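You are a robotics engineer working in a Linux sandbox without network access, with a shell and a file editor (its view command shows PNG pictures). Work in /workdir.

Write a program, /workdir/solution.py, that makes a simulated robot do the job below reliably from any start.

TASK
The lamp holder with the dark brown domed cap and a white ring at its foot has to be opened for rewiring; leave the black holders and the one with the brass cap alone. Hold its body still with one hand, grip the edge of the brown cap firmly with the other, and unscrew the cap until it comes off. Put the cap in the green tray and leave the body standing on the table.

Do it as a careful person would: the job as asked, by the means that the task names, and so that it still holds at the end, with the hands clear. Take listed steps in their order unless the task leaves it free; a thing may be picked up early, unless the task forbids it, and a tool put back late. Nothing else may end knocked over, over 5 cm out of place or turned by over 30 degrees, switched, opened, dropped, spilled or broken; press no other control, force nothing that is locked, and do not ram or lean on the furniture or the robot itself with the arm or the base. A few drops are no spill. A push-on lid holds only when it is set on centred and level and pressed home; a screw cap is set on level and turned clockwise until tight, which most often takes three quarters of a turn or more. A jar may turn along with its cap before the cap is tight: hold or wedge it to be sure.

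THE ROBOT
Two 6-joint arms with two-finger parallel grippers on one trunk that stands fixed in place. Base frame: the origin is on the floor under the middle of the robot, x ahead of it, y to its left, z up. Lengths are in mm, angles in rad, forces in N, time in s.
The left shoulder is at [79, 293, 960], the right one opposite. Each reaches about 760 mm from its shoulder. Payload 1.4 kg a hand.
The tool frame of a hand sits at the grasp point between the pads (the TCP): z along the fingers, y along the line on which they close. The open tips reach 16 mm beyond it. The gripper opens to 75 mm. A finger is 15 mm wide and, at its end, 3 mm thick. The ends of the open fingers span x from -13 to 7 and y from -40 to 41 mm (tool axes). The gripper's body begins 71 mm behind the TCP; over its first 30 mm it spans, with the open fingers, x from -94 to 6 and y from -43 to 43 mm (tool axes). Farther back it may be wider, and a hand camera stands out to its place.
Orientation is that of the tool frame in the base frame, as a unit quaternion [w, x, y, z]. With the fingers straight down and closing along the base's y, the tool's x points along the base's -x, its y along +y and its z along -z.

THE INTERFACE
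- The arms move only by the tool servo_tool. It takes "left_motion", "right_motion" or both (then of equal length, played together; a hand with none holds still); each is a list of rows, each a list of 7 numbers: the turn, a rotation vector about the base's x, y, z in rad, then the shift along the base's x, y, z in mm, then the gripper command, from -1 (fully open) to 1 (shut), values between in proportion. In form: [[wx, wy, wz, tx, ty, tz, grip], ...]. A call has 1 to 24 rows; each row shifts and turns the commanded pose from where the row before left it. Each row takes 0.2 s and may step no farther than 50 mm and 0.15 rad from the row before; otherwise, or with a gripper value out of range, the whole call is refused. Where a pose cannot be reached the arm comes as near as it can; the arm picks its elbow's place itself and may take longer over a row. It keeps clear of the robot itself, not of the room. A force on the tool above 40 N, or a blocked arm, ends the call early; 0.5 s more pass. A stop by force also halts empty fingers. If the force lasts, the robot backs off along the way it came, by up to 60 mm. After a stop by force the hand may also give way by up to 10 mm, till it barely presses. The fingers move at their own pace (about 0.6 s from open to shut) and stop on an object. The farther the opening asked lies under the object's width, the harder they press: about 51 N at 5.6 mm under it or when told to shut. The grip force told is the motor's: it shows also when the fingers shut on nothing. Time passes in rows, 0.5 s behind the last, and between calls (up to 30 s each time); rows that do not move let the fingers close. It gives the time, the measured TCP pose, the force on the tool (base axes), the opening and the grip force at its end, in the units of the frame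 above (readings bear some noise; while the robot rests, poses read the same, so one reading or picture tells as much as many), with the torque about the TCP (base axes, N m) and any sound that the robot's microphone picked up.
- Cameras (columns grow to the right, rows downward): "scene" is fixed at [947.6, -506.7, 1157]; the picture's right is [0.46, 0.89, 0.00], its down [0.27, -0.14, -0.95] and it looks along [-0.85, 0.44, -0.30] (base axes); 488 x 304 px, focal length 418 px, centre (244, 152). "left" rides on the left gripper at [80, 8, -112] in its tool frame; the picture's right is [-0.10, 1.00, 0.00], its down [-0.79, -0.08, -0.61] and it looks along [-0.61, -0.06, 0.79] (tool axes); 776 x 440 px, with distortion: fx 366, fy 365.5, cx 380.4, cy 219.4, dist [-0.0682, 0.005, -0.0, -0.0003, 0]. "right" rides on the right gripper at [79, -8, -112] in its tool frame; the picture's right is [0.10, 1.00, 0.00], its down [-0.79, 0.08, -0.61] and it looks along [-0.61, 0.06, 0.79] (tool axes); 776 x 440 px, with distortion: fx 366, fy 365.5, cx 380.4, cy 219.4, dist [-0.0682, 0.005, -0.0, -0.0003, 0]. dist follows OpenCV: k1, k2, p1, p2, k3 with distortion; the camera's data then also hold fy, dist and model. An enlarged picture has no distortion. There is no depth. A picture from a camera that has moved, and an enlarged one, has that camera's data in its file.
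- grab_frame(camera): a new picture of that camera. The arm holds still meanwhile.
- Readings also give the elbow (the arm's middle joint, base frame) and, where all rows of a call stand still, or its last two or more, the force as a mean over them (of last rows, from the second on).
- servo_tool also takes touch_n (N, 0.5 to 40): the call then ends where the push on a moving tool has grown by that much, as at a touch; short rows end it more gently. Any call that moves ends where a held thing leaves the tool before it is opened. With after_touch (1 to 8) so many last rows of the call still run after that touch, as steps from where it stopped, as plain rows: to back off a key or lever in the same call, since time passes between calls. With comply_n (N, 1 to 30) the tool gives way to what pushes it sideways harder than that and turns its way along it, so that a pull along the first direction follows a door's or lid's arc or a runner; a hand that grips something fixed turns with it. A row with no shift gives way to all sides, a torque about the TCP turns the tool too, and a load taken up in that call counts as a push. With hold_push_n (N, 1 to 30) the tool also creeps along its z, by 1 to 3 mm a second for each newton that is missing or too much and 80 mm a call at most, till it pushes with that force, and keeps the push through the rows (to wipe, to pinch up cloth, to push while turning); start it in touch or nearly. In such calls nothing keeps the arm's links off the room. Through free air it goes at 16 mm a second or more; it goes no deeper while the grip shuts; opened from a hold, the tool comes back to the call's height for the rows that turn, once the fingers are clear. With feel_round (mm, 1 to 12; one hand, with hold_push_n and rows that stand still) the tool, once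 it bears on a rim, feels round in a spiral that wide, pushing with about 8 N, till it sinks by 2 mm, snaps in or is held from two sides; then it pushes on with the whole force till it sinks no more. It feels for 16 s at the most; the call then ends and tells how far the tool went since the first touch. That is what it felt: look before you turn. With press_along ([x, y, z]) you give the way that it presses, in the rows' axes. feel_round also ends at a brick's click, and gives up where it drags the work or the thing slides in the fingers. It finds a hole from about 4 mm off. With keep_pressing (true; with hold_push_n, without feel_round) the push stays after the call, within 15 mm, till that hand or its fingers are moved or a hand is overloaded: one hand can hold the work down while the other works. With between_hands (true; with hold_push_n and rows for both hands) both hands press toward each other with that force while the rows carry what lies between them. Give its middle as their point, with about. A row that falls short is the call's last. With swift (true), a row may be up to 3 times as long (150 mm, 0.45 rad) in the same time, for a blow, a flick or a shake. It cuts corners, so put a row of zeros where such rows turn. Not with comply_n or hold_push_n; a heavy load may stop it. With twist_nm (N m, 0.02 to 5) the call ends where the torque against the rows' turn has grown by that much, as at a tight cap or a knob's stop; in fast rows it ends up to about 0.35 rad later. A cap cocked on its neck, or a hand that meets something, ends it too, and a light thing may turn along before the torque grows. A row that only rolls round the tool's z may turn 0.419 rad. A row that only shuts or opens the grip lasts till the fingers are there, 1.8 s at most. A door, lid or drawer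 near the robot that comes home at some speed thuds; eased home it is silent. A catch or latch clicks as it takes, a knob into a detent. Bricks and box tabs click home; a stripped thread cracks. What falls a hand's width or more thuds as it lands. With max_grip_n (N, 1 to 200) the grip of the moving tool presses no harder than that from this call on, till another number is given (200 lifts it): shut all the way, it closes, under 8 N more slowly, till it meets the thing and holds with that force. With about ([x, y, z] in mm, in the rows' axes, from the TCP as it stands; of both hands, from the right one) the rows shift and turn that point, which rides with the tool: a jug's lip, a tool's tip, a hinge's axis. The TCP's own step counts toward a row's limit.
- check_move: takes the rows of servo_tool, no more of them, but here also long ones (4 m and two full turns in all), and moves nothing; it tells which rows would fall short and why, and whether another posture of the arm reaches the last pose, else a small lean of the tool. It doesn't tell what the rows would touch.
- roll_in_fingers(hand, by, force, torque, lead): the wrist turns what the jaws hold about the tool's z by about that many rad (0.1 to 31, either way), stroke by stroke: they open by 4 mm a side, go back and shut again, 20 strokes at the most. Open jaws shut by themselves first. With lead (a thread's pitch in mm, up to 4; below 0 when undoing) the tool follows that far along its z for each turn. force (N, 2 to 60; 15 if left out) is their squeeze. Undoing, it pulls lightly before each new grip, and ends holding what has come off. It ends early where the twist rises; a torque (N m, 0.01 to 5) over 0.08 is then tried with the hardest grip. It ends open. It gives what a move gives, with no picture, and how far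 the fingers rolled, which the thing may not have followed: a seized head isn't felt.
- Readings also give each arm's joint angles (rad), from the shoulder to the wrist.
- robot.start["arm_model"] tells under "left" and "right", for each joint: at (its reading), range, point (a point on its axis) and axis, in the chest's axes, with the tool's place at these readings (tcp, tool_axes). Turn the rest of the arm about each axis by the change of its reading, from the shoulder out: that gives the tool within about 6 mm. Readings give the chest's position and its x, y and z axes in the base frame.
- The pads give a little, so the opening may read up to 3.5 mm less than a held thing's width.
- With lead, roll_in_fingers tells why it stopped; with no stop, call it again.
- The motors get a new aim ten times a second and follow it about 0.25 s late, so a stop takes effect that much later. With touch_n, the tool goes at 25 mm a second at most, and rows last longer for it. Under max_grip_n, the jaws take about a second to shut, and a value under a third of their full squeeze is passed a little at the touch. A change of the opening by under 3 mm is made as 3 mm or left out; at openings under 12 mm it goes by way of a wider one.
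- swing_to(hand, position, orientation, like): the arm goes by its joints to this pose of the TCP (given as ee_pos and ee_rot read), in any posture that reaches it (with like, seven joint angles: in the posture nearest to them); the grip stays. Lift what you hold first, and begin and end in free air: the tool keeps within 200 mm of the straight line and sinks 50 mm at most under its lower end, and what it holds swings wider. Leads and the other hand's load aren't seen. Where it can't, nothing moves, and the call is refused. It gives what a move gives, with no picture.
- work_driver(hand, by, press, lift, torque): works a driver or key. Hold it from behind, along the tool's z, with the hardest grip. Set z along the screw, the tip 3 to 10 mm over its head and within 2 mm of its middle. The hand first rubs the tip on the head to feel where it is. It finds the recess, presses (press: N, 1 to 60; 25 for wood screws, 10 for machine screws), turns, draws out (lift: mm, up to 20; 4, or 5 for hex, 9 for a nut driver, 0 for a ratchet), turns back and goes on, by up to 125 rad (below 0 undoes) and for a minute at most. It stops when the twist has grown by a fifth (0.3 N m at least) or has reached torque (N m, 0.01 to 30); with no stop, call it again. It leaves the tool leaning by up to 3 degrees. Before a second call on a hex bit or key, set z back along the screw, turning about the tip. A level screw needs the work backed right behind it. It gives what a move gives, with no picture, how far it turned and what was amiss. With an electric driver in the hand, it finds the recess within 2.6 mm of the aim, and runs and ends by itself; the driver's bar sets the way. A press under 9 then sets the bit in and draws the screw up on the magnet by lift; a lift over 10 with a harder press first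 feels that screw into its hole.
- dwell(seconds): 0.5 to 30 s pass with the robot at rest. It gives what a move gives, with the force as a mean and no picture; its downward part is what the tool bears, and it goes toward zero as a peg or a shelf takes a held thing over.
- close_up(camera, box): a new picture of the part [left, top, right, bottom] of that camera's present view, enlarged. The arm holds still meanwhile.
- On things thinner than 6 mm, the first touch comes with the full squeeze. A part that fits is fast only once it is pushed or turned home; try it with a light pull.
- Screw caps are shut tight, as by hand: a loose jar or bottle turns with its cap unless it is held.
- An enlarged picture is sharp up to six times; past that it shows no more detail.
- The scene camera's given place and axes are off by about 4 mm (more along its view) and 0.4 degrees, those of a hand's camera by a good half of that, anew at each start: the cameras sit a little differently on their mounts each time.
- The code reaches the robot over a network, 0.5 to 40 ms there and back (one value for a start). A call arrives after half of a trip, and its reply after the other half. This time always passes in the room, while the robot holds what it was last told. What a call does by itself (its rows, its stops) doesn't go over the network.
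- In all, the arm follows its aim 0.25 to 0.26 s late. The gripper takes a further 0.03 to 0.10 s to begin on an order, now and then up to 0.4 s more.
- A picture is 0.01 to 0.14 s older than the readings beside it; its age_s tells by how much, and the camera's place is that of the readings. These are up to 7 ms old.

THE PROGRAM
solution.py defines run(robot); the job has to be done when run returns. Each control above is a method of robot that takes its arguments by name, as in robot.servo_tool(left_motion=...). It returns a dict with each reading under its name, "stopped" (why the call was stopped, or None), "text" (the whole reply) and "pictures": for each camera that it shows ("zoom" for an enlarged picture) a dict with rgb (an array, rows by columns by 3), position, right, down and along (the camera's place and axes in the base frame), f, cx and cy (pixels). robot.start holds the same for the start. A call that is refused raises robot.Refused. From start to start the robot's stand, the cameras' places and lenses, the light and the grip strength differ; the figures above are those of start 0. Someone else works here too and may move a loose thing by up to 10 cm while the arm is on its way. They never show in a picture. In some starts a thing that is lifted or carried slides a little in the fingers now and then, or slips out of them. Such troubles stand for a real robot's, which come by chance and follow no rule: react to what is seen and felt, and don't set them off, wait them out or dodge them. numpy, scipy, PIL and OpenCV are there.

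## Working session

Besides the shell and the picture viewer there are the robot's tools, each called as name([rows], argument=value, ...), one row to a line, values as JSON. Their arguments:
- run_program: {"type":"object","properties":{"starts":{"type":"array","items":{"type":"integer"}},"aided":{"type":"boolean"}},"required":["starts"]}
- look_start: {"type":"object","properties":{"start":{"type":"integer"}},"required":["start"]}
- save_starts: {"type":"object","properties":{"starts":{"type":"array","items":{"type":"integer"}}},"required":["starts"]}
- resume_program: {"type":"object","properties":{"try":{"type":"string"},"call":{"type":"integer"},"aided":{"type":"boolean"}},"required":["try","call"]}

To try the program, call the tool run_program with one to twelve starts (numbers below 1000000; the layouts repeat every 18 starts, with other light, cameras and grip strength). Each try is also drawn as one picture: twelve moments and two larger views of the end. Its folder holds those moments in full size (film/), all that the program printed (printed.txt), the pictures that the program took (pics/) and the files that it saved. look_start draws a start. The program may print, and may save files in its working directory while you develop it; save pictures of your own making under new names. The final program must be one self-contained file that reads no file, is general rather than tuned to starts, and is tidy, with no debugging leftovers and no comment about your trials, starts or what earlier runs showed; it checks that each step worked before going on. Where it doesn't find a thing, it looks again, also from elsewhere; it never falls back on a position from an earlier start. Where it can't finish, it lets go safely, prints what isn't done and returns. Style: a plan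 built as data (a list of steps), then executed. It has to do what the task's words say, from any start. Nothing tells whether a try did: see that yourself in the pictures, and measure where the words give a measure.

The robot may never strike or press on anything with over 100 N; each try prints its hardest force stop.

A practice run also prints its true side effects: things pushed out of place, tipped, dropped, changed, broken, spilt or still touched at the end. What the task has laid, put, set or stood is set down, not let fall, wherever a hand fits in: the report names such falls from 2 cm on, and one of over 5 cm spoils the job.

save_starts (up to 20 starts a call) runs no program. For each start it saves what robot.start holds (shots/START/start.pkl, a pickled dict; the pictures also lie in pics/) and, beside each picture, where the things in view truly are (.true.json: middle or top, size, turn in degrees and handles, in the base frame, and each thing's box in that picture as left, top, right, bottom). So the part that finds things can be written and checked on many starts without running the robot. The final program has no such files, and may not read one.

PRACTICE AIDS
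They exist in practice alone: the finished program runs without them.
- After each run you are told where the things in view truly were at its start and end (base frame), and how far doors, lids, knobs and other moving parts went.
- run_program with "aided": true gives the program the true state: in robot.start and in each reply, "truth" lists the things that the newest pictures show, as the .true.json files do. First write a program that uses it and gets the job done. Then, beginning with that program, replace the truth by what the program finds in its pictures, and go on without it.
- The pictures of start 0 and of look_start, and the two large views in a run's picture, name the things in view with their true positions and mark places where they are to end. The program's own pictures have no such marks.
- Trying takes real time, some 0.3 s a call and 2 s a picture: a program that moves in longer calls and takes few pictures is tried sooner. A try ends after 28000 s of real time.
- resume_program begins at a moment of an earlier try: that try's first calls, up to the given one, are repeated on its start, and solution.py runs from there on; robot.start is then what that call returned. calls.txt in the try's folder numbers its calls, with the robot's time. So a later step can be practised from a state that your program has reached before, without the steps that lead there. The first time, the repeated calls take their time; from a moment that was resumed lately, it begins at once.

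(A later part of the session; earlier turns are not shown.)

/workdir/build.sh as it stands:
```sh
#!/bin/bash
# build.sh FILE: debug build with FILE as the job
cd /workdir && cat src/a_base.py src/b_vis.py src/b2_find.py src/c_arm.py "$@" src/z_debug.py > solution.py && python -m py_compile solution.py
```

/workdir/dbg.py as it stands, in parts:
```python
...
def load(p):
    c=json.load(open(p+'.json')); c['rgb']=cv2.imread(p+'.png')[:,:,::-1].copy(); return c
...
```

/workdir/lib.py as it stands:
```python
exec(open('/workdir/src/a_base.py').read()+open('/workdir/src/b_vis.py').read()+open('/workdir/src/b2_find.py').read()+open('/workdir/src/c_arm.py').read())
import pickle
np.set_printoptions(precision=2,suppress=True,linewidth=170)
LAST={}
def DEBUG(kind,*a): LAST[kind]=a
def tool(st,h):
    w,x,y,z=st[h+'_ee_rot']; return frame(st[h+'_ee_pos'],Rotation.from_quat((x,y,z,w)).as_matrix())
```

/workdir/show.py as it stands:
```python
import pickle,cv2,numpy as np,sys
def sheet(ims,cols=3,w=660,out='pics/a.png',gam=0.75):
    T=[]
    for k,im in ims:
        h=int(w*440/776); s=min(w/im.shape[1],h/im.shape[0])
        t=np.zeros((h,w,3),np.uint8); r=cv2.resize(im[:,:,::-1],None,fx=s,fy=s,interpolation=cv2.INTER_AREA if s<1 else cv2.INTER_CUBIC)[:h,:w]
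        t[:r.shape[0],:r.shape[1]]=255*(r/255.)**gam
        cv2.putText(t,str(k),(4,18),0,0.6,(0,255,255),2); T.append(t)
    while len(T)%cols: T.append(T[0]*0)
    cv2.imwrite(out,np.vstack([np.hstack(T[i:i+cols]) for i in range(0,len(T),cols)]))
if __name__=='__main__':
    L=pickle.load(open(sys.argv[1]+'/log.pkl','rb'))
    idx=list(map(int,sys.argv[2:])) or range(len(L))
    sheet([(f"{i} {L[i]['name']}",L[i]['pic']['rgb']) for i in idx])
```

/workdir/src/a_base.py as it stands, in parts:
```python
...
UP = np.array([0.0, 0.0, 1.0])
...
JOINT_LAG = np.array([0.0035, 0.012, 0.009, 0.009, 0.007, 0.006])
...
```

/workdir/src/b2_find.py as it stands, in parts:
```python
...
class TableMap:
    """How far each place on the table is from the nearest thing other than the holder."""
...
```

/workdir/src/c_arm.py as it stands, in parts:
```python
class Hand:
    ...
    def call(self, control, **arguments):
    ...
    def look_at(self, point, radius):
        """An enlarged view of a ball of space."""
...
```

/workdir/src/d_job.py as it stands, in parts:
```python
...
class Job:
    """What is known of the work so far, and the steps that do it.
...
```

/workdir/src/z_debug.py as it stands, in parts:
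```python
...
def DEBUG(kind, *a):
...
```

```bash
cd /workdir && ls runs | tail -14 && grep -n "TROUBLE\|bench\|====" runs/019_start103/trace.txt | head -40; grep "stroke miss" runs/019_start103/trace.txt | head -40
```

```text
017_start8
018_start17
019_start100
019_start101
019_start102
019_start103
019_start104
019_start105
019_start106
019_start107
019_start108
019_start109
019_start14
019_start17
1:[-1] ==== check the hand cameras
8:[1] ==== find the green tray
14:[3] ==== find the brown holder
20:[6] ==== stand the holder where both hands fit
21:[6] bench (400, -170, -85) merit 65.50590037025431
38:[11] ==== hold the body
64:[21] ==== unscrew the cap
449:[125] TROUBLE the fingers do not get to the cap's edge
458:[125] ==== check the hand cameras
465:[127] ==== find the green tray
471:[129] ==== find the brown holder
477:[132] ==== stand the holder where both hands fit
478:[132] bench (400, -170, -85) merit 71.2418159960607
479:[132] ==== hold the body
505:[142] ==== unscrew the cap
546:[152] TROUBLE the fingers do not get to the cap's edge
555:[152] ==== check the hand cameras
562:[154] ==== find the green tray
568:[156] ==== find the brown holder
574:[159] ==== stand the holder where both hands fit
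575:[159] bench (400, -170, -85) merit 71.17726704573354
578:[160] TROUBLE the holder is not where it was seen
583:[160] ==== check the hand cameras
590:[162] ==== find the green tray
596:[164] ==== find the brown holder
602:[167] ==== stand the holder where both hands fit
603:[167] bench (400, -170, -85) merit 71.1651931630452
621:[172] ==== hold the body
648:[182] ==== unscrew the cap
690:[192] TROUBLE the fingers do not get to the cap's edge
699:[192] ==== check the hand cameras
706:[194] ==== find the green tray
712:[196] ==== find the brown holder
718:[199] ==== stand the holder where both hands fit
719:[199] bench (400, -170, -85) merit 71.42396887468098
720:[199] ==== hold the body
726:[202] TROUBLE the left camera does not find the holder
731:[202] ==== check the hand cameras
738:[204] ==== find the green tray
744:[206] ==== find the brown holder
[26] stroke miss [ 0.8 -1.3  1.1] tip in holder [ 0.6 -2.8 36.3]
[28] stroke miss [-0.4 -0.3  0.6] tip in holder [-0.7 -1.8 35.9]
[30] stroke miss [-0.6 -0.2 -0. ] tip in holder [-0.9 -1.6 35.3]
[32] stroke miss [-0.4 -0.9  0.1] tip in holder [-0.8 -2.4 35.5]
[34] stroke miss [ 0.3 -1.6 -0.3] tip in holder [-0.  -3.  34.9]
[36] stroke miss [-0.2  1.   0.5] tip in holder [-0.5 -0.5 36. ]
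[38] stroke miss [0.2 0.6 1.2] tip in holder [-0.1 -0.9 36.8]
[40] stroke miss [ 0.1  0.9 -1.1] tip in holder [-0.3 -0.5 34.6]
[42] stroke miss [0.6 1.7 1.1] tip in holder [ 0.3  0.2 36.4]
[44] stroke miss [-0.8 -1.6  0.1] tip in holder [-1.1 -3.1 35.8]
[46] stroke miss [ 1.7 -1.  -0.5] tip in holder [ 1.4 -2.4 35.3]
[48] stroke miss [ 1.2 -1.2 -0.5] tip in holder [ 0.8 -2.6 35.4]
[50] stroke miss [-0.3 -1.7  0.4] tip in holder [-0.6 -3.2 36.3]
[52] stroke miss [ 1.2 -0.1  0.1] tip in holder [ 0.9 -1.5 36. ]
[54] stroke miss [ 1.5  0.7 -0. ] tip in holder [ 1.1 -0.8 36. ]
[56] stroke miss [ 0.2 -0.5 -0. ] tip in holder [-0.2 -2.  36.2]
[58] stroke miss [-0.2 -0.6  0. ] tip in holder [-0.5 -2.1 36.3]
[60] stroke miss [-0.1 -0.8 -0.1] tip in holder [-0.5 -2.2 36.2]
[62] stroke miss [-0.7  0.2 -0.3] tip in holder [-1.1 -1.3 36.1]
[64] stroke miss [ 2.4  0.  -0.6] tip in holder [ 2.  -1.4 35.7]
[66] stroke miss [ 1.2 -0.4 -1.1] tip in holder [ 0.8 -1.8 35.1]
[68] stroke miss [-0.7 -0.5 -0. ] tip in holder [-1.1 -2.  36.3]
[70] stroke miss [ 1.3 -0.2  1. ] tip in holder [ 1.  -1.7 37.2]
[72] stroke miss [-0.1  0.2  0. ] tip in holder [-0.5 -1.2 36.3]
[74] stroke miss [-0.3  0.   0.5] tip in holder [-0.6 -1.5 36.8]
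[76] stroke miss [0.3 0.3 0.5] tip in holder [ 0.  -1.1 36.8]
[78] stroke miss [-0.1 -0.7 -0.3] tip in holder [-0.4 -2.2 35.9]
[80] stroke miss [ 1.  -0.1  0.4] tip in holder [ 0.6 -1.6 36.6]
[82] stroke miss [-0.  -0.4  0.4] tip in holder [-0.3 -1.9 36.7]
[84] stroke miss [-0.7 -0.3 -0.9] tip in holder [-1.1 -1.7 35.6]
[86] stroke miss [ 0.5  0.7 -0.3] tip in holder [ 0.1 -0.8 36. ]
[88] stroke miss [ 0.  -0.6  0. ] tip in holder [-0.3 -2.1 36.4]
[90] stroke miss [-0.1 -1.2  1.2] tip in holder [-0.4 -2.7 37.4]
[92] stroke miss [1.4 0.7 0.1] tip in holder [ 1.1 -0.8 36.3]
[94] stroke miss [-0.1  0.7  0.4] tip in holder [-0.4 -0.7 36.7]
[96] stroke miss [ 1.   0.  -0.1] tip in holder [ 0.7 -1.4 36.2]
[98] stroke miss [ 0.8 -0.2 -0.4] tip in holder [ 0.4 -1.6 35.9]
[100] stroke miss [ 1.3 -0.2  1.4] tip in holder [ 1.  -1.7 37.6]
[102] stroke miss [-0.1 -0.7  0.7] tip in holder [-0.4 -2.2 37. ]
[104] stroke miss [ 0.8 -0.   0.5] tip in holder [ 0.5 -1.5 36.7]
```

```bash
cd /workdir && n=$(grep -n "TROUBLE" runs/019_start107/trace.txt | head -1 | cut -d: -f1); sed -n "$((n-42)),$((n))p" runs/019_start107/trace.txt | cut -c1-190; grep "bench" runs/019_start*/trace.txt | cut -c1-100 | head -30
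```

```text
[118] stroke miss [ 2.  -0.   1.8] tip in holder [ 1.8 -1.6 37.9]
   #482 l t456 tip [ 398.9 -206.   813.8] err [ 0.6 -6.6  4.4] 2.2deg F [2.5, -2.1, -2.9] M [-0.08, -0.07, -0.4] op 31.6
   #483 l t457 tip [ 398.9 -205.5  815.6] err [ -0.    0.5 -10.2] 0.6deg F [0.0, -1.0, -5.2] M [-0.16, -0.07, -0.1] op 31.3
[118] pull 12: left 1.8 gain 0.9 openings 31.3 34.3
   #484 l t458 tip [ 398.2 -206.4  813.6] err [-0.7 -0.4 -0.2] 0.6deg F [-0.1, 2.2, 0.6] M [0.01, 0.06, -0.2] op 31.3
[119] left sees foot [ 401.5 -201.3  772.5] moved [ 0.6 -2.  -0.5] axis [-4.4  2.2] lift 3.04 share 0.79
   #487 l t461 tip [ 400.6 -202.8  809.5] err [ 1.5 -1.6  2.7] 0.5deg F [-5.9, 4.6, 1.9] M [-0.02, -0.05, 0.05] op 48.3
[120] left sees foot [ 403.8 -202.2  770.8] moved [0.9 0.  0.2] axis [-5.5  3.9] lift 3.03 share 0.78
[120] stroke miss [ 0.6 -1.6  2.5] tip in holder [ 0.5 -3.2 38.7]
   #489 l t462 tip [ 401.9 -203.   805.8] err [ 1.6 -1.7 -1.2] 0.2deg F [5.1, -4.4, -2.7] M [0.06, 0.01, -0.05] op 48.3
   #490 l t463 tip [ 400.8 -202.9  808.5] err [ 0.9 -1.7  1.6] 0.3deg F [-7.6, 5.9, 2.0] M [-0.02, -0.02, 0.07] op 48.3
[121] left sees foot [ 403.6 -202.3  771. ] moved [-0.1 -0.1  0.3] axis [-5.5  3.9] lift 3.07 share 0.79
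[121] stroke miss [ 1.  -1.5  1.3] tip in holder [ 0.8 -3.1 37.5]
   #494 l t467 tip [ 400.9 -207.2  814.7] err [ 1.8 -5.9  5.9] 2.4deg F [3.4, -3.5, -3.6] M [-0.11, -0.08, -0.33] op 30.9
   #495 l t469 tip [ 400.4 -207.1  816.6] err [ -0.5   0.2 -10.1] 1.2deg F [1.6, -1.6, -5.8] M [-0.09, -0.1, -0.11] op 30.9
[121] pull 12: left 1.9 gain 0.7 openings 30.9 34.3
   #496 l t469 tip [ 399.3 -208.5  813.9] err [-1.6 -1.2 -0.8] 0.7deg F [1.7, 0.8, 2.9] M [0.1, 0.14, -0.3] op 30.9
[122] left sees foot [ 401.5 -201.1  772.5] moved [ 0.   0.2 -0. ] axis [-5.   2.2] lift 2.92 share 0.72
   #499 l t472 tip [ 401.5 -203.1  811. ] err [ 1.6 -1.8  3.9] 0.4deg F [-4.6, 3.5, 3.0] M [0.06, -0.01, 0.09] op 47.9
[123] left sees foot [ 403.2 -201.7  771. ] moved [-0.4  0.6  0. ] axis [-4.9  4.7] lift 2.69 share 0.76
[123] stroke miss [ 1.7 -2.9  3.9] tip in holder [ 1.6 -4.7 39.7]
   #501 l t473 tip [ 402.6 -202.1  807.1] err [ 2.4 -1.8 -0. ] 0.2deg F [6.3, -5.7, -3.5] M [0.06, 0.1, -0.07] op 47.9
   #502 l t474 tip [ 401.7 -201.2  809.1] err [ 2. -1.  2.] 0.3deg F [-6.3, 5.0, 0.7] M [-0.02, -0.07, 0.08] op 47.9
[124] left sees foot [ 403.3 -201.6  770.8] moved [ 0.1  0.2 -0.2] axis [-5.2  4.9] lift 2.75 share 0.77
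[124] stroke miss [ 2.1 -1.3  2.2] tip in holder [ 1.9 -2.9 38.2]
   #504 l t476 tip [ 401.7 -201.3  806.8] err [ 1.7 -1.3 -0.1] 0.1deg F [5.0, -5.8, -4.0] M [0.03, 0.05, -0.09] op 47.9
   #505 l t477 tip [ 402.2 -202.1  810.5] err [ 2.5 -2.1  3.6] 0.3deg F [-6.1, 4.9, 1.7] M [0.0, -0.08, 0.02] op 47.9
[125] left sees foot [ 403.7 -201.5  771.1] moved [0.4 0.1 0.3] axis [-5.   4.5] lift 2.63 share 0.77
[125] stroke miss [ 2.  -1.9  3.3] tip in holder [ 1.9 -3.6 39.2]
   #507 l t478 tip [ 403.3 -202.2  809.3] err [ 2.7 -2.   2.1] 0.6deg F [5.5, -4.5, -2.4] M [0.05, 0.06, -0.07] op 47.9
   #508 l t479 tip [ 401.9 -201.7  810.5] err [ 1.7 -1.6  3.4] 0.3deg F [-6.9, 5.8, 3.1] M [0.0, -0.03, 0.08] op 47.9
[126] left sees foot [ 403.8 -202.2  771. ] moved [ 0.1 -0.7 -0.1] axis [-5.3  4.6] lift 2.88 share 0.77
[126] stroke miss [ 1.8 -1.   3.4] tip in holder [ 1.8 -2.7 39.4]
   #510 l t480 tip [ 401.7 -202.8  809.1] err [ 1.2 -2.1  1.9] 0.6deg F [4.4, -2.9, -1.5] M [0.06, 0.04, -0.07] op 47.9
   #511 l t481 tip [ 401.9 -201.8  810.4] err [ 1.8 -1.1  3.3] 0.6deg F [-5.8, 4.1, 1.4] M [0.03, -0.04, 0.12] op 47.9
[127] left sees foot [ 404.1 -202.2  771.4] moved [ 0.3 -0.   0.5] axis [-5.   4.8] lift 2.77 share 0.77
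[127] stroke miss [ 1.3 -1.2  2.8] tip in holder [ 1.2 -2.9 38.9]
   #513 l t483 tip [ 402.4 -202.3  810.5] err [ 1.4 -1.7  2.9] 0.3deg F [6.4, -5.9, -4.1] M [0.06, 0.08, -0.11] op 47.9
   #514 l t484 tip [ 402.  -202.4  810.3] err [ 1.4 -1.8  2.7] 0.3deg F [-5.4, 5.0, 1.7] M [0.0, -0.07, 0.09] op 47.9
[128] left sees foot [ 404.2 -202.1  771.1] moved [ 0.1  0.1 -0.4] axis [-5.   4.6] lift 2.75 share 0.77
[128] stroke miss [ 1.3 -1.8  3.1] tip in holder [ 1.3 -3.5 39.1]
   #516 l t485 tip [ 402.7 -202.5  809.4] err [ 1.6 -1.9  2.2] 0.5deg F [7.4, -5.0, -4.6] M [0.1, 0.05, -0.09] op 47.9
[128] TROUBLE the fingers do not get to the cap's edge
runs/019_start100/trace.txt:[6] bench (350, -170, -85) merit 66.93605647690876
runs/019_start101/trace.txt:[6] bench (400, -190, -85) merit 65.64825012782333
runs/019_start102/trace.txt:[6] bench (340, -190, -85) merit 66.49551377136156
runs/019_start103/trace.txt:[6] bench (400, -170, -85) merit 65.50590037025431
runs/019_start103/trace.txt:[132] bench (400, -170, -85) merit 71.2418159960607
runs/019_start103/trace.txt:[159] bench (400, -170, -85) merit 71.17726704573354
runs/019_start103/trace.txt:[167] bench (400, -170, -85) merit 71.1651931630452
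runs/019_start103/trace.txt:[199] bench (400, -170, -85) merit 71.42396887468098
runs/019_start103/trace.txt:[209] bench (400, -170, -85) merit 71.4279740921685
runs/019_start103/trace.txt:[236] bench (400, -170, -85) merit 71.32746328097107
runs/019_start103/trace.txt:[263] bench (400, -170, -85) merit 71.3424384048718
runs/019_start104/trace.txt:[6] bench (340, -200, -85) merit 66.35854407719258
runs/019_start105/trace.txt:[6] bench (400, -210, -85) merit 65.4645868945279
runs/019_start106/trace.txt:[6] bench (340, -220, -85) merit 56.67055190970492
runs/019_start107/trace.txt:[6] bench (400, -190, -85) merit 65.31716061806026
runs/019_start107/trace.txt:[136] bench (400, -190, -85) merit 71.64195737138738
runs/019_start107/trace.txt:[216] bench (400, -190, -85) merit 71.5732794553503
runs/019_start107/trace.txt:[244] bench (400, -190, -85) merit 71.55892920203755
runs/019_start107/trace.txt:[271] bench (400, -190, -85) merit 71.56973141155734
runs/019_start107/trace.txt:[307] bench (400, -190, -85) merit 71.44030544112597
runs/019_start107/trace.txt:[334] bench (400, -190, -85) merit 71.37495056389841
runs/019_start107/trace.txt:[363] bench (400, -190, -85) merit 71.2935897390159
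runs/019_start108/trace.txt:[6] bench (390, -130, -85) merit 66.9647913309017
runs/019_start109/trace.txt:[6] bench (340, -210, -85) merit 66.1212054538626
runs/019_start14/trace.txt:[6] bench (350, -200, -85) merit 66.49943594500822
runs/019_start17/trace.txt:[6] bench (400, -190, -85) merit 65.42296470473052
```

```bash
cd /workdir && cat > t30.py <<'E'
import sys,re
for r in sys.argv[1:]:
    T=open(f'runs/{r}/trace.txt').read().split('\n')
    i0=[i for i,l in enumerate(T) if 'unscrew the cap' in l][0]
    print('==',r); k=0; out=''
    for i in range(i0,len(T)):
        l=T[i]
        if 'TROUBLE' in l or '==== lay' in l: break
        if 'stroke miss' in l:
            lift=re.search(r'lift (\S+)',T[i-1]).group(1); tip=l.split('holder')[1]
            m=T[i+1]
            if '#' in m and float(m.split('op ')[1])<40:
                k+=1
                s=f"{k:2d} lift {lift:5} tip{tip} "+m[m.index('err'):]
                if 'pull' in T[i+3]: s+=' | '+T[i+2][T[i+2].index(' F '):T[i+2].index(' M')]+T[i+3].split(':')[1][:22]
                if k<=int(24): print(s)
E
python t30.py 019_start107 019_start17 | cut -c1-200
```

```text
== 019_start107
 1 lift 0.0   tip [ 0.5 -2.8 36.2] err [0.9 0.2 1.2] 0.7deg F [3.0, -2.3, -0.6] M [0.11, -0.07, -0.09] op 32.6
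 2 lift 0.18  tip [-0.3 -1.5 36. ] err [-1.3 -1.7  1. ] 0.7deg F [2.5, -1.6, -3.5] M [-0.13, -0.12, -0.11] op 32.3
 3 lift 0.0   tip [-0.3 -2.2 36.6] err [-0.4 -1.7  1.3] 0.6deg F [1.3, -2.1, -0.1] M [0.06, -0.04, -0.08] op 32.6
 4 lift 0.2   tip [ 0.3 -1.3 35.2] err [-0.6 -1.1  0.2] 0.7deg F [6.3, -4.8, -1.5] M [0.13, 0.06, -0.12] op 32.6
 5 lift 0.39  tip [-0.4 -1.4 35. ] err [-0.3  0.2  0.6] 0.8deg F [2.2, -1.0, -1.2] M [0.12, -0.14, -0.08] op 33.3
 6 lift 0.83  tip [-0.9 -0.4 36.4] err [-0.4 -1.2  2.3] 1.1deg F [4.5, -5.1, -1.1] M [0.14, 0.03, -0.11] op 32.6
 7 lift 0.87  tip [-0.4 -2.2 36.2] err [-0.6 -0.8  1. ] 1.0deg F [2.6, -1.7, 0.3] M [0.14, -0.01, -0.14] op 33.3
 8 lift 1.01  tip [ 0.3 -1.2 34.9] err [ 0.1 -1.9  1. ] 0.9deg F [6.3, -5.0, -1.3] M [0.13, 0.05, -0.1] op 33.0
 9 lift 1.31  tip [-0.3 -0.6 36.4] err [-0.2 -0.9  0.3] 0.9deg F [1.8, -3.5, -0.6] M [0.1, -0.04, -0.13] op 33.3
10 lift 1.48  tip [-1.1 -1.6 35.7] err [-0.2 -2.1  0.8] 0.8deg F [3.8, -5.2, -2.5] M [0.06, 0.06, -0.13] op 33.0 |  F [-2.1, 1.5, -2.2] left 0.7 gain 0.1 ope
11 lift 1.75  tip [ 0.8 -2.8 35.7] err [ 0.6 -2.6 -0.2] 0.9deg F [4.8, -5.7, -1.8] M [0.02, 0.01, -0.09] op 33.3 |  F [2.0, -2.4, -4.1] left 1.1 gain 0.6 ope
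12 lift 1.72  tip [ 0.4 -3.3 35.9] err [ 0.4 -2.4  0.3] 1.1deg F [3.5, -5.3, -1.0] M [0.03, -0.01, -0.07] op 33.3 |  F [0.1, -0.3, -4.1] left 0.8 gain 0.2 ope
13 lift 2.03  tip [ 0.6 -2.1 35.9] err [-0.4 -1.2 -0.1] 0.7deg F [4.0, -3.8, -1.0] M [0.12, 0.01, -0.12] op 33.7 |  F [1.4, -3.4, -5.1] left 1.3 gain 0.6 ope
14 lift 2.3   tip [ 0.3 -1.9 35.6] err [ 0.4 -1.5  0.2] 0.6deg F [3.1, -3.0, 0.5] M [0.16, 0.01, -0.11] op 33.3 |  F [3.6, -5.0, -4.9] left 1.6 gain 1.1 ope
15 lift 2.44  tip [-0.2 -1.2 36. ] err [ 0.2 -1.9  0.1] 0.7deg F [2.1, -1.0, -1.3] M [0.01, -0.09, -0.11] op 33.7 |  F [3.3, -3.3, -4.5] left 0.9 gain 0.2 ope
16 lift 2.38  tip [ 0.4 -1.7 36.2] err [ 0.1 -1.8  0.7] 0.5deg F [5.2, -5.8, -1.9] M [0.1, 0.02, -0.1] op 33.3 |  F [0.7, -1.5, -3.1] left 1.0 gain 0.5 ope
17 lift 2.84  tip [-0.  -1.7 35.7] err [ 0.4 -2.7  1.4] 1.2deg F [4.4, -3.5, -1.8] M [0.12, 0.05, -0.1] op 33.0 |  F [1.4, -1.4, -3.8] left 1.6 gain 1.2 ope
18 lift 2.97  tip [-0.4 -1.2 36.6] err [ 0.3 -2.   0.2] 0.5deg F [1.3, -0.7, 0.7] M [0.07, 0.02, -0.1] op 33.3 |  F [1.9, -2.0, -2.6] left 3.3 gain 3.3 ope
19 lift 3.23  tip [-0.1 -1.3 36.1] err [ 1.3 -2.1  1. ] 0.9deg F [1.5, 0.2, 0.1] M [0.05, 0.01, -0.1] op 33.3 |  F [2.8, -3.4, -2.6] left 5.3 gain 5.3 ope
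20 lift 3.01  tip [-0.8 -2.1 36.8] err [-2.  -6.2  2.4] 2.3deg F [4.9, -4.5, -2.6] M [-0.04, 0.01, -0.41] op 32.0 |  F [0.7, -0.2, -5.4] left 1.4 gain 0.3 ope
21 lift 3.27  tip [-0.  -1.3 36.5] err [-0.4 -6.3  3.1] 2.3deg F [4.6, -5.1, -2.4] M [-0.04, 0.04, -0.28] op 31.6 |  F [-1.8, 2.6, -2.5] left 1.5 gain 0.2 ope
22 lift 3.08  tip [ 0.  -2.4 37. ] err [-1.3 -6.   2.7] 2.3deg F [3.9, -5.3, -1.6] M [-0.04, 0.08, -0.4] op 32.0 |  F [1.3, -1.9, -5.6] left 2.0 gain 0.9 ope
23 lift 3.25  tip [ 0.9 -2.8 35.8] err [-0.6 -5.1  2. ] 2.1deg F [4.2, -4.9, -3.5] M [-0.03, 0.05, -0.32] op 32.0 |  F [1.0, -1.0, -5.7] left 2.4 gain 0.4 ope
24 lift 3.08  tip [ 0.2 -1.7 36.2] err [ 0.1 -5.7  1.8] 2.0deg F [4.6, -4.0, -4.0] M [-0.12, -0.09, -0.26] op 32.0 |  F [1.6, -3.0, -4.2] left 1.9 gain 0.4 ope
== 019_start17
 1 lift 0.19  tip [ 0.3 -2.8 36.7] err [-1.1 -2.3  1.2] 0.8deg F [2.7, -3.2, -1.8] M [0.04, 0.01, -0.07] op 32.3
 2 lift 0.31  tip [-0.  -2.2 37.1] err [-0.6 -1.1  1.9] 0.7deg F [4.2, -2.4, -0.5] M [0.16, -0.08, -0.06] op 32.1
 3 lift 0.22  tip [-2.5 -3.  36. ] err [-0.2 -1.9  1.6] 0.7deg F [6.1, -6.7, -2.1] M [0.15, -0.03, -0.11] op 32.3
 4 lift 0.58  tip [ 0.1 -1.9 35.2] err [-0.4 -3.1  1. ] 1.0deg F [5.9, -6.3, -2.8] M [0.0, 0.05, -0.04] op 32.1
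 5 lift 0.83  tip [ 0.4 -1.7 36.5] err [ 0.5 -1.6  2.4] 0.5deg F [2.3, -1.0, -1.3] M [0.05, 0.01, -0.1] op 32.3
 6 lift 0.92  tip [-0.8 -0.7 36. ] err [-0.7 -1.   0.8] 0.7deg F [3.0, -3.4, -1.4] M [0.1, 0.03, -0.11] op 32.8
 7 lift 1.34  tip [-0.6 -0.9 34.7] err [-0.6 -1.7  0.8] 0.5deg F [3.8, -3.4, -2.8] M [-0.11, -0.05, -0.08] op 33.0
 8 lift 1.33  tip [-0.3 -2.7 36.1] err [ 0.1 -2.3  2. ] 0.5deg F [6.3, -5.6, -2.7] M [0.14, 0.08, -0.08] op 32.3
 9 lift 1.54  tip [ 0.6 -1.4 37.3] err [-0.4 -1.1  0.7] 0.3deg F [3.9, -3.9, -0.9] M [0.06, 0.1, -0.08] op 33.2 |  F [0.7, -0.7, -3.8] left 2.6 gain 0.3 ope
10 lift 1.79  tip [ 0.2 -3.3 34.9] err [-0.3 -2.5  0.9] 0.9deg F [6.6, -9.4, -4.4] M [0.08, 0.1, -0.07] op 32.6 |  F [0.0, -0.8, -4.4] left 2.1 gain -0.2 op
11 lift 2.0   tip [ 0.1 -2.5 36.7] err [-1.2 -2.3  1.7] 1.0deg F [4.2, -5.6, -3.3] M [0.06, 0.07, -0.1] op 32.8 |  F [0.8, -2.3, -4.1] left 1.8 gain 0.3 ope
12 lift 2.24  tip [ 0.6 -1.7 34.8] err [-0.2 -1.3 -1. ] 0.8deg F [4.9, -7.2, -3.7] M [0.07, 0.08, -0.07] op 33.0 |  F [1.4, -2.1, -5.2] left 2.0 gain 0.2 ope
13 lift 2.33  tip [-1.  -1.6 36.2] err [-1.  -1.2  0.5] 0.9deg F [3.4, -3.5, -1.7] M [0.15, -0.03, -0.11] op 33.0 |  F [0.6, -1.9, -4.6] left 2.2 gain 0.6 ope
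14 lift 2.5   tip [-0.3 -0.5 35.6] err [-1.4 -1.1 -0.1] 0.8deg F [4.8, -4.3, -1.3] M [0.08, 0.12, -0.11] op 33.5 |  F [0.5, 0.3, -4.8] left 1.7 gain 0.3 ope
15 lift 2.69  tip [-0.2 -1.6 35.7] err [ 0.2 -1.4  0.5] 0.5deg F [0.0, 1.1, -0.4] M [-0.05, -0.01, -0.11] op 33.2 |  F [1.9, -2.9, -4.6] left 3.3 gain 0.9 ope
16 lift 2.82  tip [-0.  -0.7 35.8] err [-1.2 -0.7 -0. ] 0.3deg F [2.6, -2.4, -0.8] M [0.07, -0.01, -0.08] op 33.3 |  F [1.6, -1.2, -5.3] left 3.0 gain 0.5 ope
17 lift 3.01  tip [-0.7 -2.9 38. ] err [ 0.3 -2.   1.3] 0.6deg F [4.7, -4.9, -3.2] M [0.01, 0.01, -0.1] op 32.9 |  F [1.2, -1.4, -4.5] left 2.6 gain 0.4 ope
18 lift 3.21  tip [ 1.7 -0.7 36.7] err [-0.3  0.1  0.4] 0.5deg F [3.9, -4.3, -2.0] M [0.08, 0.0, -0.06] op 33.3 |  F [-2.4, 1.7, -2.6] left 7.3 gain 7.3 ope
```

```bash
cd /workdir && python t30.py 019_start103 | cut -c1-200 | sed -n '15,25p'; n=$(grep -n "gain 3.3" runs/019_start107/trace.txt | head -1 | cut -d: -f1); sed -n "$((n-3)),$((n+22))p" runs/019_start107/trace.txt | cut -c1-175; grep -h "!!" runs/019_start107/trace.txt runs/019_start103/trace.txt | cut -c1-200 | sed 's/#[0-9]*//' | sort | uniq -c | sort -rn | head; echo; for r in runs/019_start* runs/017_start*; do echo -n "$r: "; grep "pull" $r/trace.txt | awk '$7>2{printf "%s%s/%s ", $3,$5,$7}' | cut -c1-150; echo; done
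```

```text
14 lift 2.12  tip [ 0.9 -1.5 36. ] err [ 0.6 -1.4  0.9] 0.8deg F [3.9, -5.0, -3.0] M [0.08, 0.11, -0.08] op 32.3 |  F [1.1, -2.0, -4.3] left 2.1 gain 0.6 ope
15 lift 2.34  tip [ 1.1 -0.8 36. ] err [-0.2 -1.9  0.8] 0.7deg F [3.9, -3.2, -1.1] M [0.09, 0.0, -0.13] op 32.6 |  F [1.5, -1.7, -4.3] left 2.4 gain 0.8 ope
16 lift 2.6   tip [-0.2 -2.  36.2] err [ 1.1 -3.   1.5] 1.0deg F [3.9, -3.5, -2.4] M [0.02, -0.04, -0.1] op 32.3 |  F [2.7, -4.0, -5.8] left 2.0 gain 0.6 ope
17 lift 2.77  tip [-0.5 -2.1 36.3] err [ 0.2 -3.5  0.9] 0.9deg F [5.2, -6.1, -3.1] M [0.09, 0.04, -0.12] op 32.6 |  F [1.0, -1.9, -4.5] left 1.4 gain 0.2 ope
18 lift 2.92  tip [-0.5 -2.2 36.2] err [ 0.  -3.2  0.6] 1.0deg F [1.7, -1.0, -1.5] M [0.0, -0.05, -0.09] op 32.6 |  F [0.7, -1.8, -4.5] left 6.1 gain 6.1 ope
19 lift 2.94  tip [-1.1 -1.3 36.1] err [-1.2 -5.4  2.2] 1.6deg F [4.9, -4.4, -2.6] M [0.04, 0.1, -0.23] op 32.3 |  F [1.3, -2.9, -4.5] left 1.4 gain 0.2 ope
20 lift 3.07  tip [ 2.  -1.4 35.7] err [ 0.7 -3.8  1.2] 1.1deg F [5.3, -5.1, -2.8] M [0.01, 0.04, -0.22] op 32.3 |  F [0.5, -1.6, -5.2] left 1.5 gain 0.4 ope
21 lift 3.0   tip [ 0.8 -1.8 35.1] err [ 0.3 -4.1  1.1] 1.5deg F [1.7, -1.2, -1.7] M [-0.08, -0.01, -0.18] op 32.6 |  F [1.1, -1.3, -4.4] left 1.9 gain 0.4 ope
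22 lift 2.84  tip [-1.1 -2.  36.3] err [-0.1 -6.8  3.1] 1.7deg F [6.1, -5.8, -3.0] M [0.04, 0.03, -0.22] op 31.6 |  F [1.7, -2.5, -4.4] left 1.6 gain 0.5 ope
23 lift 2.89  tip [ 1.  -1.7 37.2] err [-0.8 -5.8  3.2] 1.9deg F [5.4, -4.8, -4.3] M [-0.06, -0.05, -0.17] op 32.0 |  F [2.2, -2.7, -3.2] left 1.5 gain 0.4 ope
24 lift 2.84  tip [-0.5 -1.2 36.3] err [-0.2 -5.   2.1] 1.7deg F [3.2, -3.7, -1.5] M [0.02, 0.11, -0.2] op 32.3 |  F [2.0, -2.1, -4.3] left 2.1 gain 0.8 ope
[60] stroke miss [-0.   0.3  0.3] tip in holder [-0.4 -1.2 36.6]
   #226 l t211 tip [ 402.5 -204.2  808.9] err [ 0.3 -2.   0.2] 0.5deg F [1.3, -0.7, 0.7] M [0.07, 0.02, -0.1] op 33.3
   #227 l t212 tip [ 402.  -202.3  812.2] err [-0.5  1.9 -8.7] 1.2deg F [1.9, -2.0, -2.6] M [-0.02, 0.02, 0.01] op 33.3
[60] pull 12: left 3.3 gain 3.3 openings 33.3 34.3
   #228 l t213 tip [ 401.7 -204.3  808.6] err [-0.8 -0.1 -0.3] 0.1deg F [-2.4, 2.6, 2.6] M [0.05, 0.05, -0.01] op 33.3
[61] left sees foot [ 404.3 -200.9  772.1] moved [ 0.1 -0.4 -0.3] axis [-3.8 -0.7] lift 2.74 share 0.78
   #231 l t216 tip [ 403.  -204.3  806.3] err [-0.2 -0.1  0.1] 0.2deg F [-2.6, 2.7, -0.4] M [-0.04, -0.09, 0.13] op 48.3
[62] left sees foot [ 406.1 -204.3  770.4] moved [-0.3  0.2  0.3] axis [-4.7  2.2] lift 3.23 share 0.79
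[62] stroke miss [ 0.3  0.1 -0.4] tip in holder [-0.1 -1.3 36.1]
   #235 l t220 tip [ 403.6 -204.9  809.4] err [ 1.3 -2.1  1. ] 0.9deg F [1.5, 0.2, 0.1] M [0.05, 0.01, -0.1] op 33.3
   #236 l t221 tip [ 403.6 -204.7  814.7] err [-0.   0.2 -6.7] 0.8deg F [2.8, -3.4, -2.6] M [-0.02, 0.0, 0.04] op 33.3
[62] pull 12: left 5.3 gain 5.3 openings 33.3 34.3
   #237 l t222 tip [ 401.3 -200.9  815.2] err [ -2.3   4.  -12.2] 1.9deg F [0.5, -0.1, -4.4] M [-0.06, -0.09, 0.03] op 33.3
[62] pull 18: left 5.8 gain 5.8 openings 33.3 34.3
   #238 l t223 tip [ 403.2 -204.1  809.1] err [-0.4  0.8 -0.3] 0.4deg F [0.8, 0.4, 2.8] M [0.13, 0.08, 0.03] op 33.3
[63] left sees foot [ 406.  -201.4  772.5] moved [ 1.7 -0.5  0.4] axis [-4.4  0.9] lift 2.7 share 0.73
   #241 l t226 tip [ 403.2 -205.   806.9] err [ 0.4 -0.7  0.4] 0.2deg F [-7.1, 6.2, 1.9] M [0.0, -0.05, 0.09] op 48.3
[64] left sees foot [ 407.1 -204.9  770.3] moved [ 1.  -0.6 -0.1] axis [-4.8  3. ] lift 3.01 share 0.73
[64] stroke miss [-0.5 -0.6  0.4] tip in holder [-0.8 -2.1 36.8]
   #245 l t230 tip [ 401.6 -208.5  811.2] err [-2.  -6.2  2.4] 2.3deg F [4.9, -4.5, -2.6] M [-0.04, 0.01, -0.41] op 32.0
   #246 l t231 tip [ 400.8 -207.7  812.6] err [ -0.8   0.8 -10.6] 0.9deg F [0.7, -0.2, -5.4] M [-0.15, -0.11, -0.06] op 32.0
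[64] pull 12: left 1.4 gain 0.3 openings 32.0 34.3
   #247 l t232 tip [ 400.9 -207.8  811.1] err [-0.7  0.7 -0.1] 0.2deg F [-0.7, 2.2, 2.4] M [-0.06, 0.05, -0.15] op 32.0
[65] left sees foot [ 404.1 -199.8  772.4] moved [-1.9  1.6 -0.1] axis [-4.7  0.5] lift 2.97 share 0.81
   #250 l t235 tip [ 404.8 -205.   808.5] err [ 1.1 -0.6  2. ] 0.2deg F [3.3, -2.4, -0.6] M [0.08, -0.02, 0.06] op 47.9
[66] left sees foot [ 404.2 -204.5  771. ] moved [-2.9  0.5  0.7] axis [-5.   3.3] lift 3.04 share 0.76

runs/019_start100: 12:7.6/7.6 18:14.7/14.7 

runs/019_start101: 12:10.6/10.6 18:15.8/15.8 

runs/019_start102: 12:6.1/6.0 18:11.0/10.9 

runs/019_start103: 12:6.1/6.1 18:8.7/8.7 

runs/019_start104: 12:9.1/9.1 18:11.5/11.5 

runs/019_start105: 12:6.2/6.2 18:13.3/13.3 

runs/019_start106: 12:9.4/9.4 18:12.2/12.2 

runs/019_start107: 12:3.3/3.3 12:5.3/5.3 18:5.8/5.8 

runs/019_start108: 12:6.5/6.4 18:11.7/11.6 

runs/019_start109: 12:3.5/3.1 12:7.5/7.5 18:11.2/11.2 

runs/019_start14: 12:8.2/8.2 18:12.6/12.6 

runs/019_start17: 12:7.3/7.3 18:12.0/12.0 

runs/017_start0: 12:10.4/10.4 18:16.2/16.2 

runs/017_start10: 12:7.8/7.7 18:11.4/11.3 

runs/017_start11: 12:8.9/8.9 18:10.4/10.4 

runs/017_start12: 12:10.0/10.0 18:12.7/12.7 

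runs/017_start13: 12:7.8/7.8 18:15.1/15.1 

runs/017_start14: 
runs/017_start16: 12:9.3/9.3 18:14.6/14.6 

runs/017_start17: 12:7.6/7.6 18:8.8/8.8 12:9.4/9.4 18:19.0/19.7 

runs/017_start4: 12:11.2/11.2 18:15.4/15.4 

runs/017_start5: 12:10.6/10.6 18:14.7/14.7 

runs/017_start7: 12:11.2/11.2 18:15.2/15.2 

runs/017_start8: 12:13.0/13.0 18:20.1/20.1 
```

```bash
cd /workdir && cat src/x_restore.py && cat > src/x_explore.py <<'E'

def run(robot):
    job = restore(robot, '/workdir/runs/019_start107', None)
    L, R = job.left, job.right
    def note(tag):
        DEBUG('note', f"{tag} L {L.tip} {np.round(L.readings['left_joint angles'],3).tolist()} R {R.tip} F {L.readings['left_ft_force']} {L.readings['right_ft_force']} op {L.opening}")
    L.grip = R.grip = 1.0
    note('start')
    for h in (R, L):
        h.look_at(h.tip + 15 * UP + (25 * UP if h is R else 0), 50)
    for k in range(6):
        L.call('servo_tool', left_motion=[[0, 0, 0, 0, 0, 4, 1]])
        note(f'up {4 * k + 4}')
        if k in (1, 3):
            R.look_at(R.tip + 40 * UP, 50)
E
cat > src/x_restore.py <<'E'

def restore(robot, folder, call):
    import pickle
    states, start = pickle.load(open(folder + '/states.pkl', 'rb'))
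    now = robot.start
    robot.start = start
    job = Job(robot)
    job.left.readings.update({k: v for k, v in now.items() if k != 'pictures'})
    own, hands = pickle.loads(states[call if call is not None else sorted(states)[5]])
    table = own.pop('table')
    job.__dict__.update(own)
    if table:
        job.table = TableMap.__new__(TableMap); job.table.__dict__.update(table)
    for h, d in zip((job.left, job.right), hands):
        h.__dict__.update(d)
    return job
E
./build.sh src/d_job.py src/x_restore.py src/x_explore.py; sed -n '233,240p' runs/019_start107/calls.txt | cut -c1-260
```

```text
def restore(robot, folder, call):
    import pickle
    states, start = pickle.load(open(f'/workdir/runs/{folder}/states.pkl', 'rb'))
    now = dict(robot.start)
    robot.start.update(start)
    job = Job(robot)
    job.left.readings.update(now)
    known, hands = pickle.loads(states[max(k for k in states if k <= call)])
    if known['table']:
        table = TableMap.__new__(TableMap); table.__dict__.update(known['table']); known['table'] = table
    job.__dict__.update(known)
    for hand, values in zip((job.left, job.right), hands):
        hand.__dict__.update(values)
    return job
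233 217.1 s servo_tool
234 218.0 s servo_tool
235 219.7 s servo_tool
236 221.0 s servo_tool
237 222.3 s servo_tool
238 223.2 s servo_tool
239 224.1 s servo_tool
240 224.1 s close_up
```

```bash
cd /workdir && cp src_bak4/x_restore.py src/x_restore.py && sed -i "s#restore(robot, '/workdir/runs/019_start107', None)#restore(robot, '019_start107', 237)#" src/x_explore.py && ./build.sh src/d_job.py src/x_restore.py src/x_explore.py && echo ok
```

```text
ok
```

resume_program(try="019_start107", call=237)

```text
start 107: the program ran to its end; ended at 227 s after 10 calls; force stops 0; side effects: brown holder was pushed out of place; brown holder is still touched; brown holder/cap is still touched; picture: runs/020_start107/film.png
truly, at the start (base frame, mm): brown lamp holder middle [520.0, -90.0, 780.0], turned 180.0 degrees; sorting tray middle [420.0, 90.0, 774.0], turned 180.0 degrees; sorting tray middle [578.0, 60.0, 774.0], turned 179.0 degrees; brown lamp holder cap middle [520.0, -90.0, 805.0], turned 180.0 degrees; screwdriver middle [545.0, 399.0, 768.0], turned 0.0 degrees; kitchen scale tare button middle [552.0, -345.0, 779.0], slid to -0.0 (shut 0.0, open 2.0)
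truly, at the end (base frame, mm): brown lamp holder middle [401.0, -192.0, 781.0], turned 173.0 degrees; brown lamp holder cap middle [397.0, -187.0, 834.0], turned 25.0 degrees; kitchen scale tare button middle [552.0, -345.0, 779.0], slid to -0.0 (shut 0.0, open 2.0); kitchen scale middle [638.0, -290.0, 769.0], turned -90.0 degrees; sorting tray middle [420.0, 90.0, 774.0], turned 180.0 degrees; sorting tray middle [578.0, 60.0, 774.0], turned 179.0 degrees
truly, parts that move: kitchen scale tare button slides from 0 (shut) to 2 (open) mm: -0 at the start, -0 to -0 on the way, -0 at the end; lot two bulb carton flap turns from 0 (shut) to 170 (open) degrees: 0 at the start, 0 to 0 on the way, 0 at the end
```

```bash
cd /workdir && cat runs/020_start107/trace.txt | cut -c1-210; python show.py runs/020_start107
```

```text
[-1] start L [ 400.9 -200.9  815. ] [0.901, 0.826, 0.0, 1.634, -0.344, 1.262, -0.241] R [ 399.8 -191.2  767.8] F [0.4, 0.1, -2.7] [-0.1, 0.6, 1.9] op 33.3
[1] up 4 L [ 400.8 -200.8  820.3] [0.901, 0.813, 0.0, 1.634, -0.332, 1.262, -0.241] R [ 399.8 -191.2  767.8] F [0.8, -0.9, -1.8] [-0.1, -0.6, 2.2] op 33.3
[1] up 8 L [ 400.  -200.1  821. ] [0.901, 0.808, 0.0, 1.634, -0.319, 1.262, -0.241] R [ 399.8 -191.2  767.8] F [0.6, -0.5, -2.7] [0.6, -0.8, 1.1] op 33.3
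[2] up 12 L [ 399.9 -199.9  824.9] [0.901, 0.799, 0.0, 1.634, -0.311, 1.262, -0.241] R [ 399.8 -191.2  767.8] F [1.4, -0.6, -2.9] [-0.6, 1.0, 1.4] op 33.3
[2] up 16 L [ 399.4 -199.2  828.4] [0.901, 0.789, 0.0, 1.634, -0.298, 1.262, -0.241] R [ 399.7 -191.2  767.8] F [1.4, -0.4, -2.4] [0.5, 0.3, 1.6] op 33.3
[3] up 20 L [ 398.7 -199.2  831.6] [0.902, 0.782, 0.0, 1.634, -0.288, 1.262, -0.241] R [ 399.7 -191.2  767.8] F [0.6, -1.5, -3.0] [-0.8, 1.0, 1.1] op 33.3
[3] up 24 L [ 399.1 -198.6  835.8] [0.901, 0.773, 0.0, 1.63, -0.276, 1.262, -0.241] R [ 399.7 -191.2  767.8] F [0.6, 0.3, -3.1] [-0.1, 0.0, 1.5] op 33.3
```

View /workdir/pics/a.png

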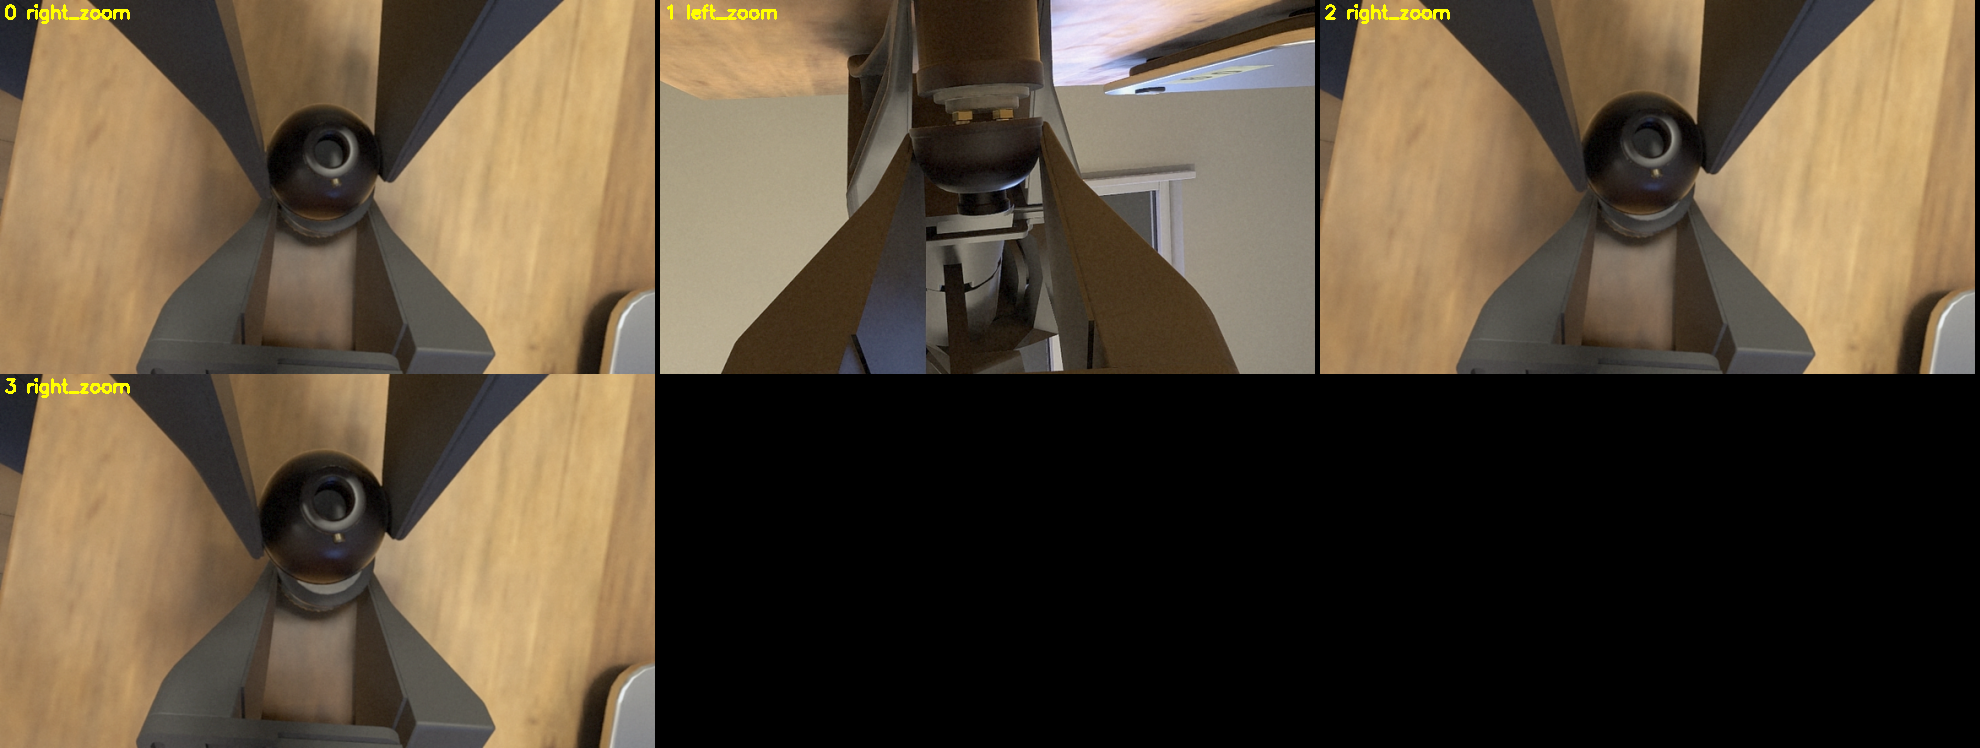

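```bash
cd /workdir && cat > t31.py <<'E'
from lib import *
import sys
for r in sys.argv[1:]:
    S,_=pickle.load(open(f'runs/{r}/states.pkl','rb')); print(r)
    for k in sorted(S)[4:8]:
        d=pickle.loads(S[k])[1][0]['lead']/JOINT_LAG
        print('  ',k,d[0],d[1])
E
python t31.py 019_start107 019_start103 019_start101 019_start108 017_start8; grep -h "pull 12" runs/019_start*/trace.txt runs/017_start*/trace.txt | awk '{print $7}' | sort -n | awk '{c[int($1*2+100)]++} END{for(k in c) print (k-100)/2, c[k]}' | sort -n | tr '\n' ';'; grep -n "def \|^#" kin.py | head -20
```

```text
019_start107
   46 [-0.81 -0.6  -1.39 -0.6  -0.81 -1.06] [1.2  0.87 0.64 0.86 1.02 0.91]
   75 [-0.96 -0.6  -1.36 -0.41 -1.02 -1.08] [1.34 0.93 0.48 0.86 1.08 0.65]
   516 [-1.04 -2.    0.   -1.92 -0.94 -1.68] [0.97 0.21 2.   0.13 1.11 0.42]
   527 [-1.44 -1.98 -0.19 -1.92 -1.14 -1.64] [0.97 0.01 2.   0.56 1.26 0.22]
019_start103
   45 [-0.84 -0.7  -0.99 -0.82 -0.94 -0.94] [0.8  0.74 0.74 0.81 0.88 1.01]
   74 [-0.84 -0.7  -1.09 -0.8  -1.07 -1.14] [1.04 1.02 0.72 0.81 1.08 0.68]
   506 [ 0.   -2.    0.   -1.73 -0.42 -0.59] [1.83 0.02 2.   0.08 1.55 1.43]
   517 [-0.22 -1.81  0.   -1.73 -0.44 -0.39] [1.83 0.02 2.   0.25 1.35 1.34]
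019_start101
   46 [-0.94 -0.89 -1.13 -0.71 -0.86 -1.06] [0.87 1.   1.1  0.89 1.01 1.17]
   75 [-0.88 -0.89 -0.96 -1.2  -0.78 -0.86] [1.13 0.95 0.96 0.89 1.01 1.32]
   229 [-0.58 -1.3  -0.34 -0.91 -0.42 -0.51] [1.23 1.05 0.62 0.   1.04 0.85]
   231 [-0.38 -1.45 -0.29 -1.11 -0.22 -0.38] [1.29 0.85 0.82 0.   1.17 0.85]
019_start108
   48 [-1.65 -0.8  -1.02 -0.7  -1.11 -1.  ] [0.98 0.62 0.6  0.47 0.71 0.76]
   77 [-1.65 -0.8  -0.62 -1.04 -1.15 -0.89] [1.09 0.72 0.62 0.47 0.75 0.88]
   232 [-1.53 -0.95 -1.01 -0.84 -0.81 -1.94] [1.39 0.83 0.45 1.81 0.75 0.57]
   234 [-1.76 -1.15 -0.86 -0.99 -0.97 -1.54] [1.39 0.63 0.64 1.61 0.7  0.57]
017_start8
   45 [-1.08 -0.74 -1.16 -0.91 -0.8  -0.82] [1.03 0.93 1.07 0.73 1.02 0.89]
   74 [-1.   -0.74 -0.95 -1.11 -1.02 -1.02] [0.63 1.03 1.26 0.73 0.82 1.05]
   233 [-0.67 -1.6  -1.02 -0.9  -0.95 -1.58] [0.96 1.14 0.78 0.97 1.   0.76]
   235 [-0.77 -1.56 -0.88 -1.1  -0.97 -1.39] [0.96 0.94 0.98 0.77 0.93 0.76]
-1 1;-0.5 7;0 97;0.5 153;1 24;1.5 1;3 2;5 1;6 4;7 1;7.5 5;8 1;8.5 1;9 4;10 2;10.5 2;11 2;13 1;7:def rod(a,t):
11:    def __init__(s,side,S=S):
16:    def fk(s,q,full=False):
23:    def ik(s,p,R,q0=None):
34:def lean(az,th):
```

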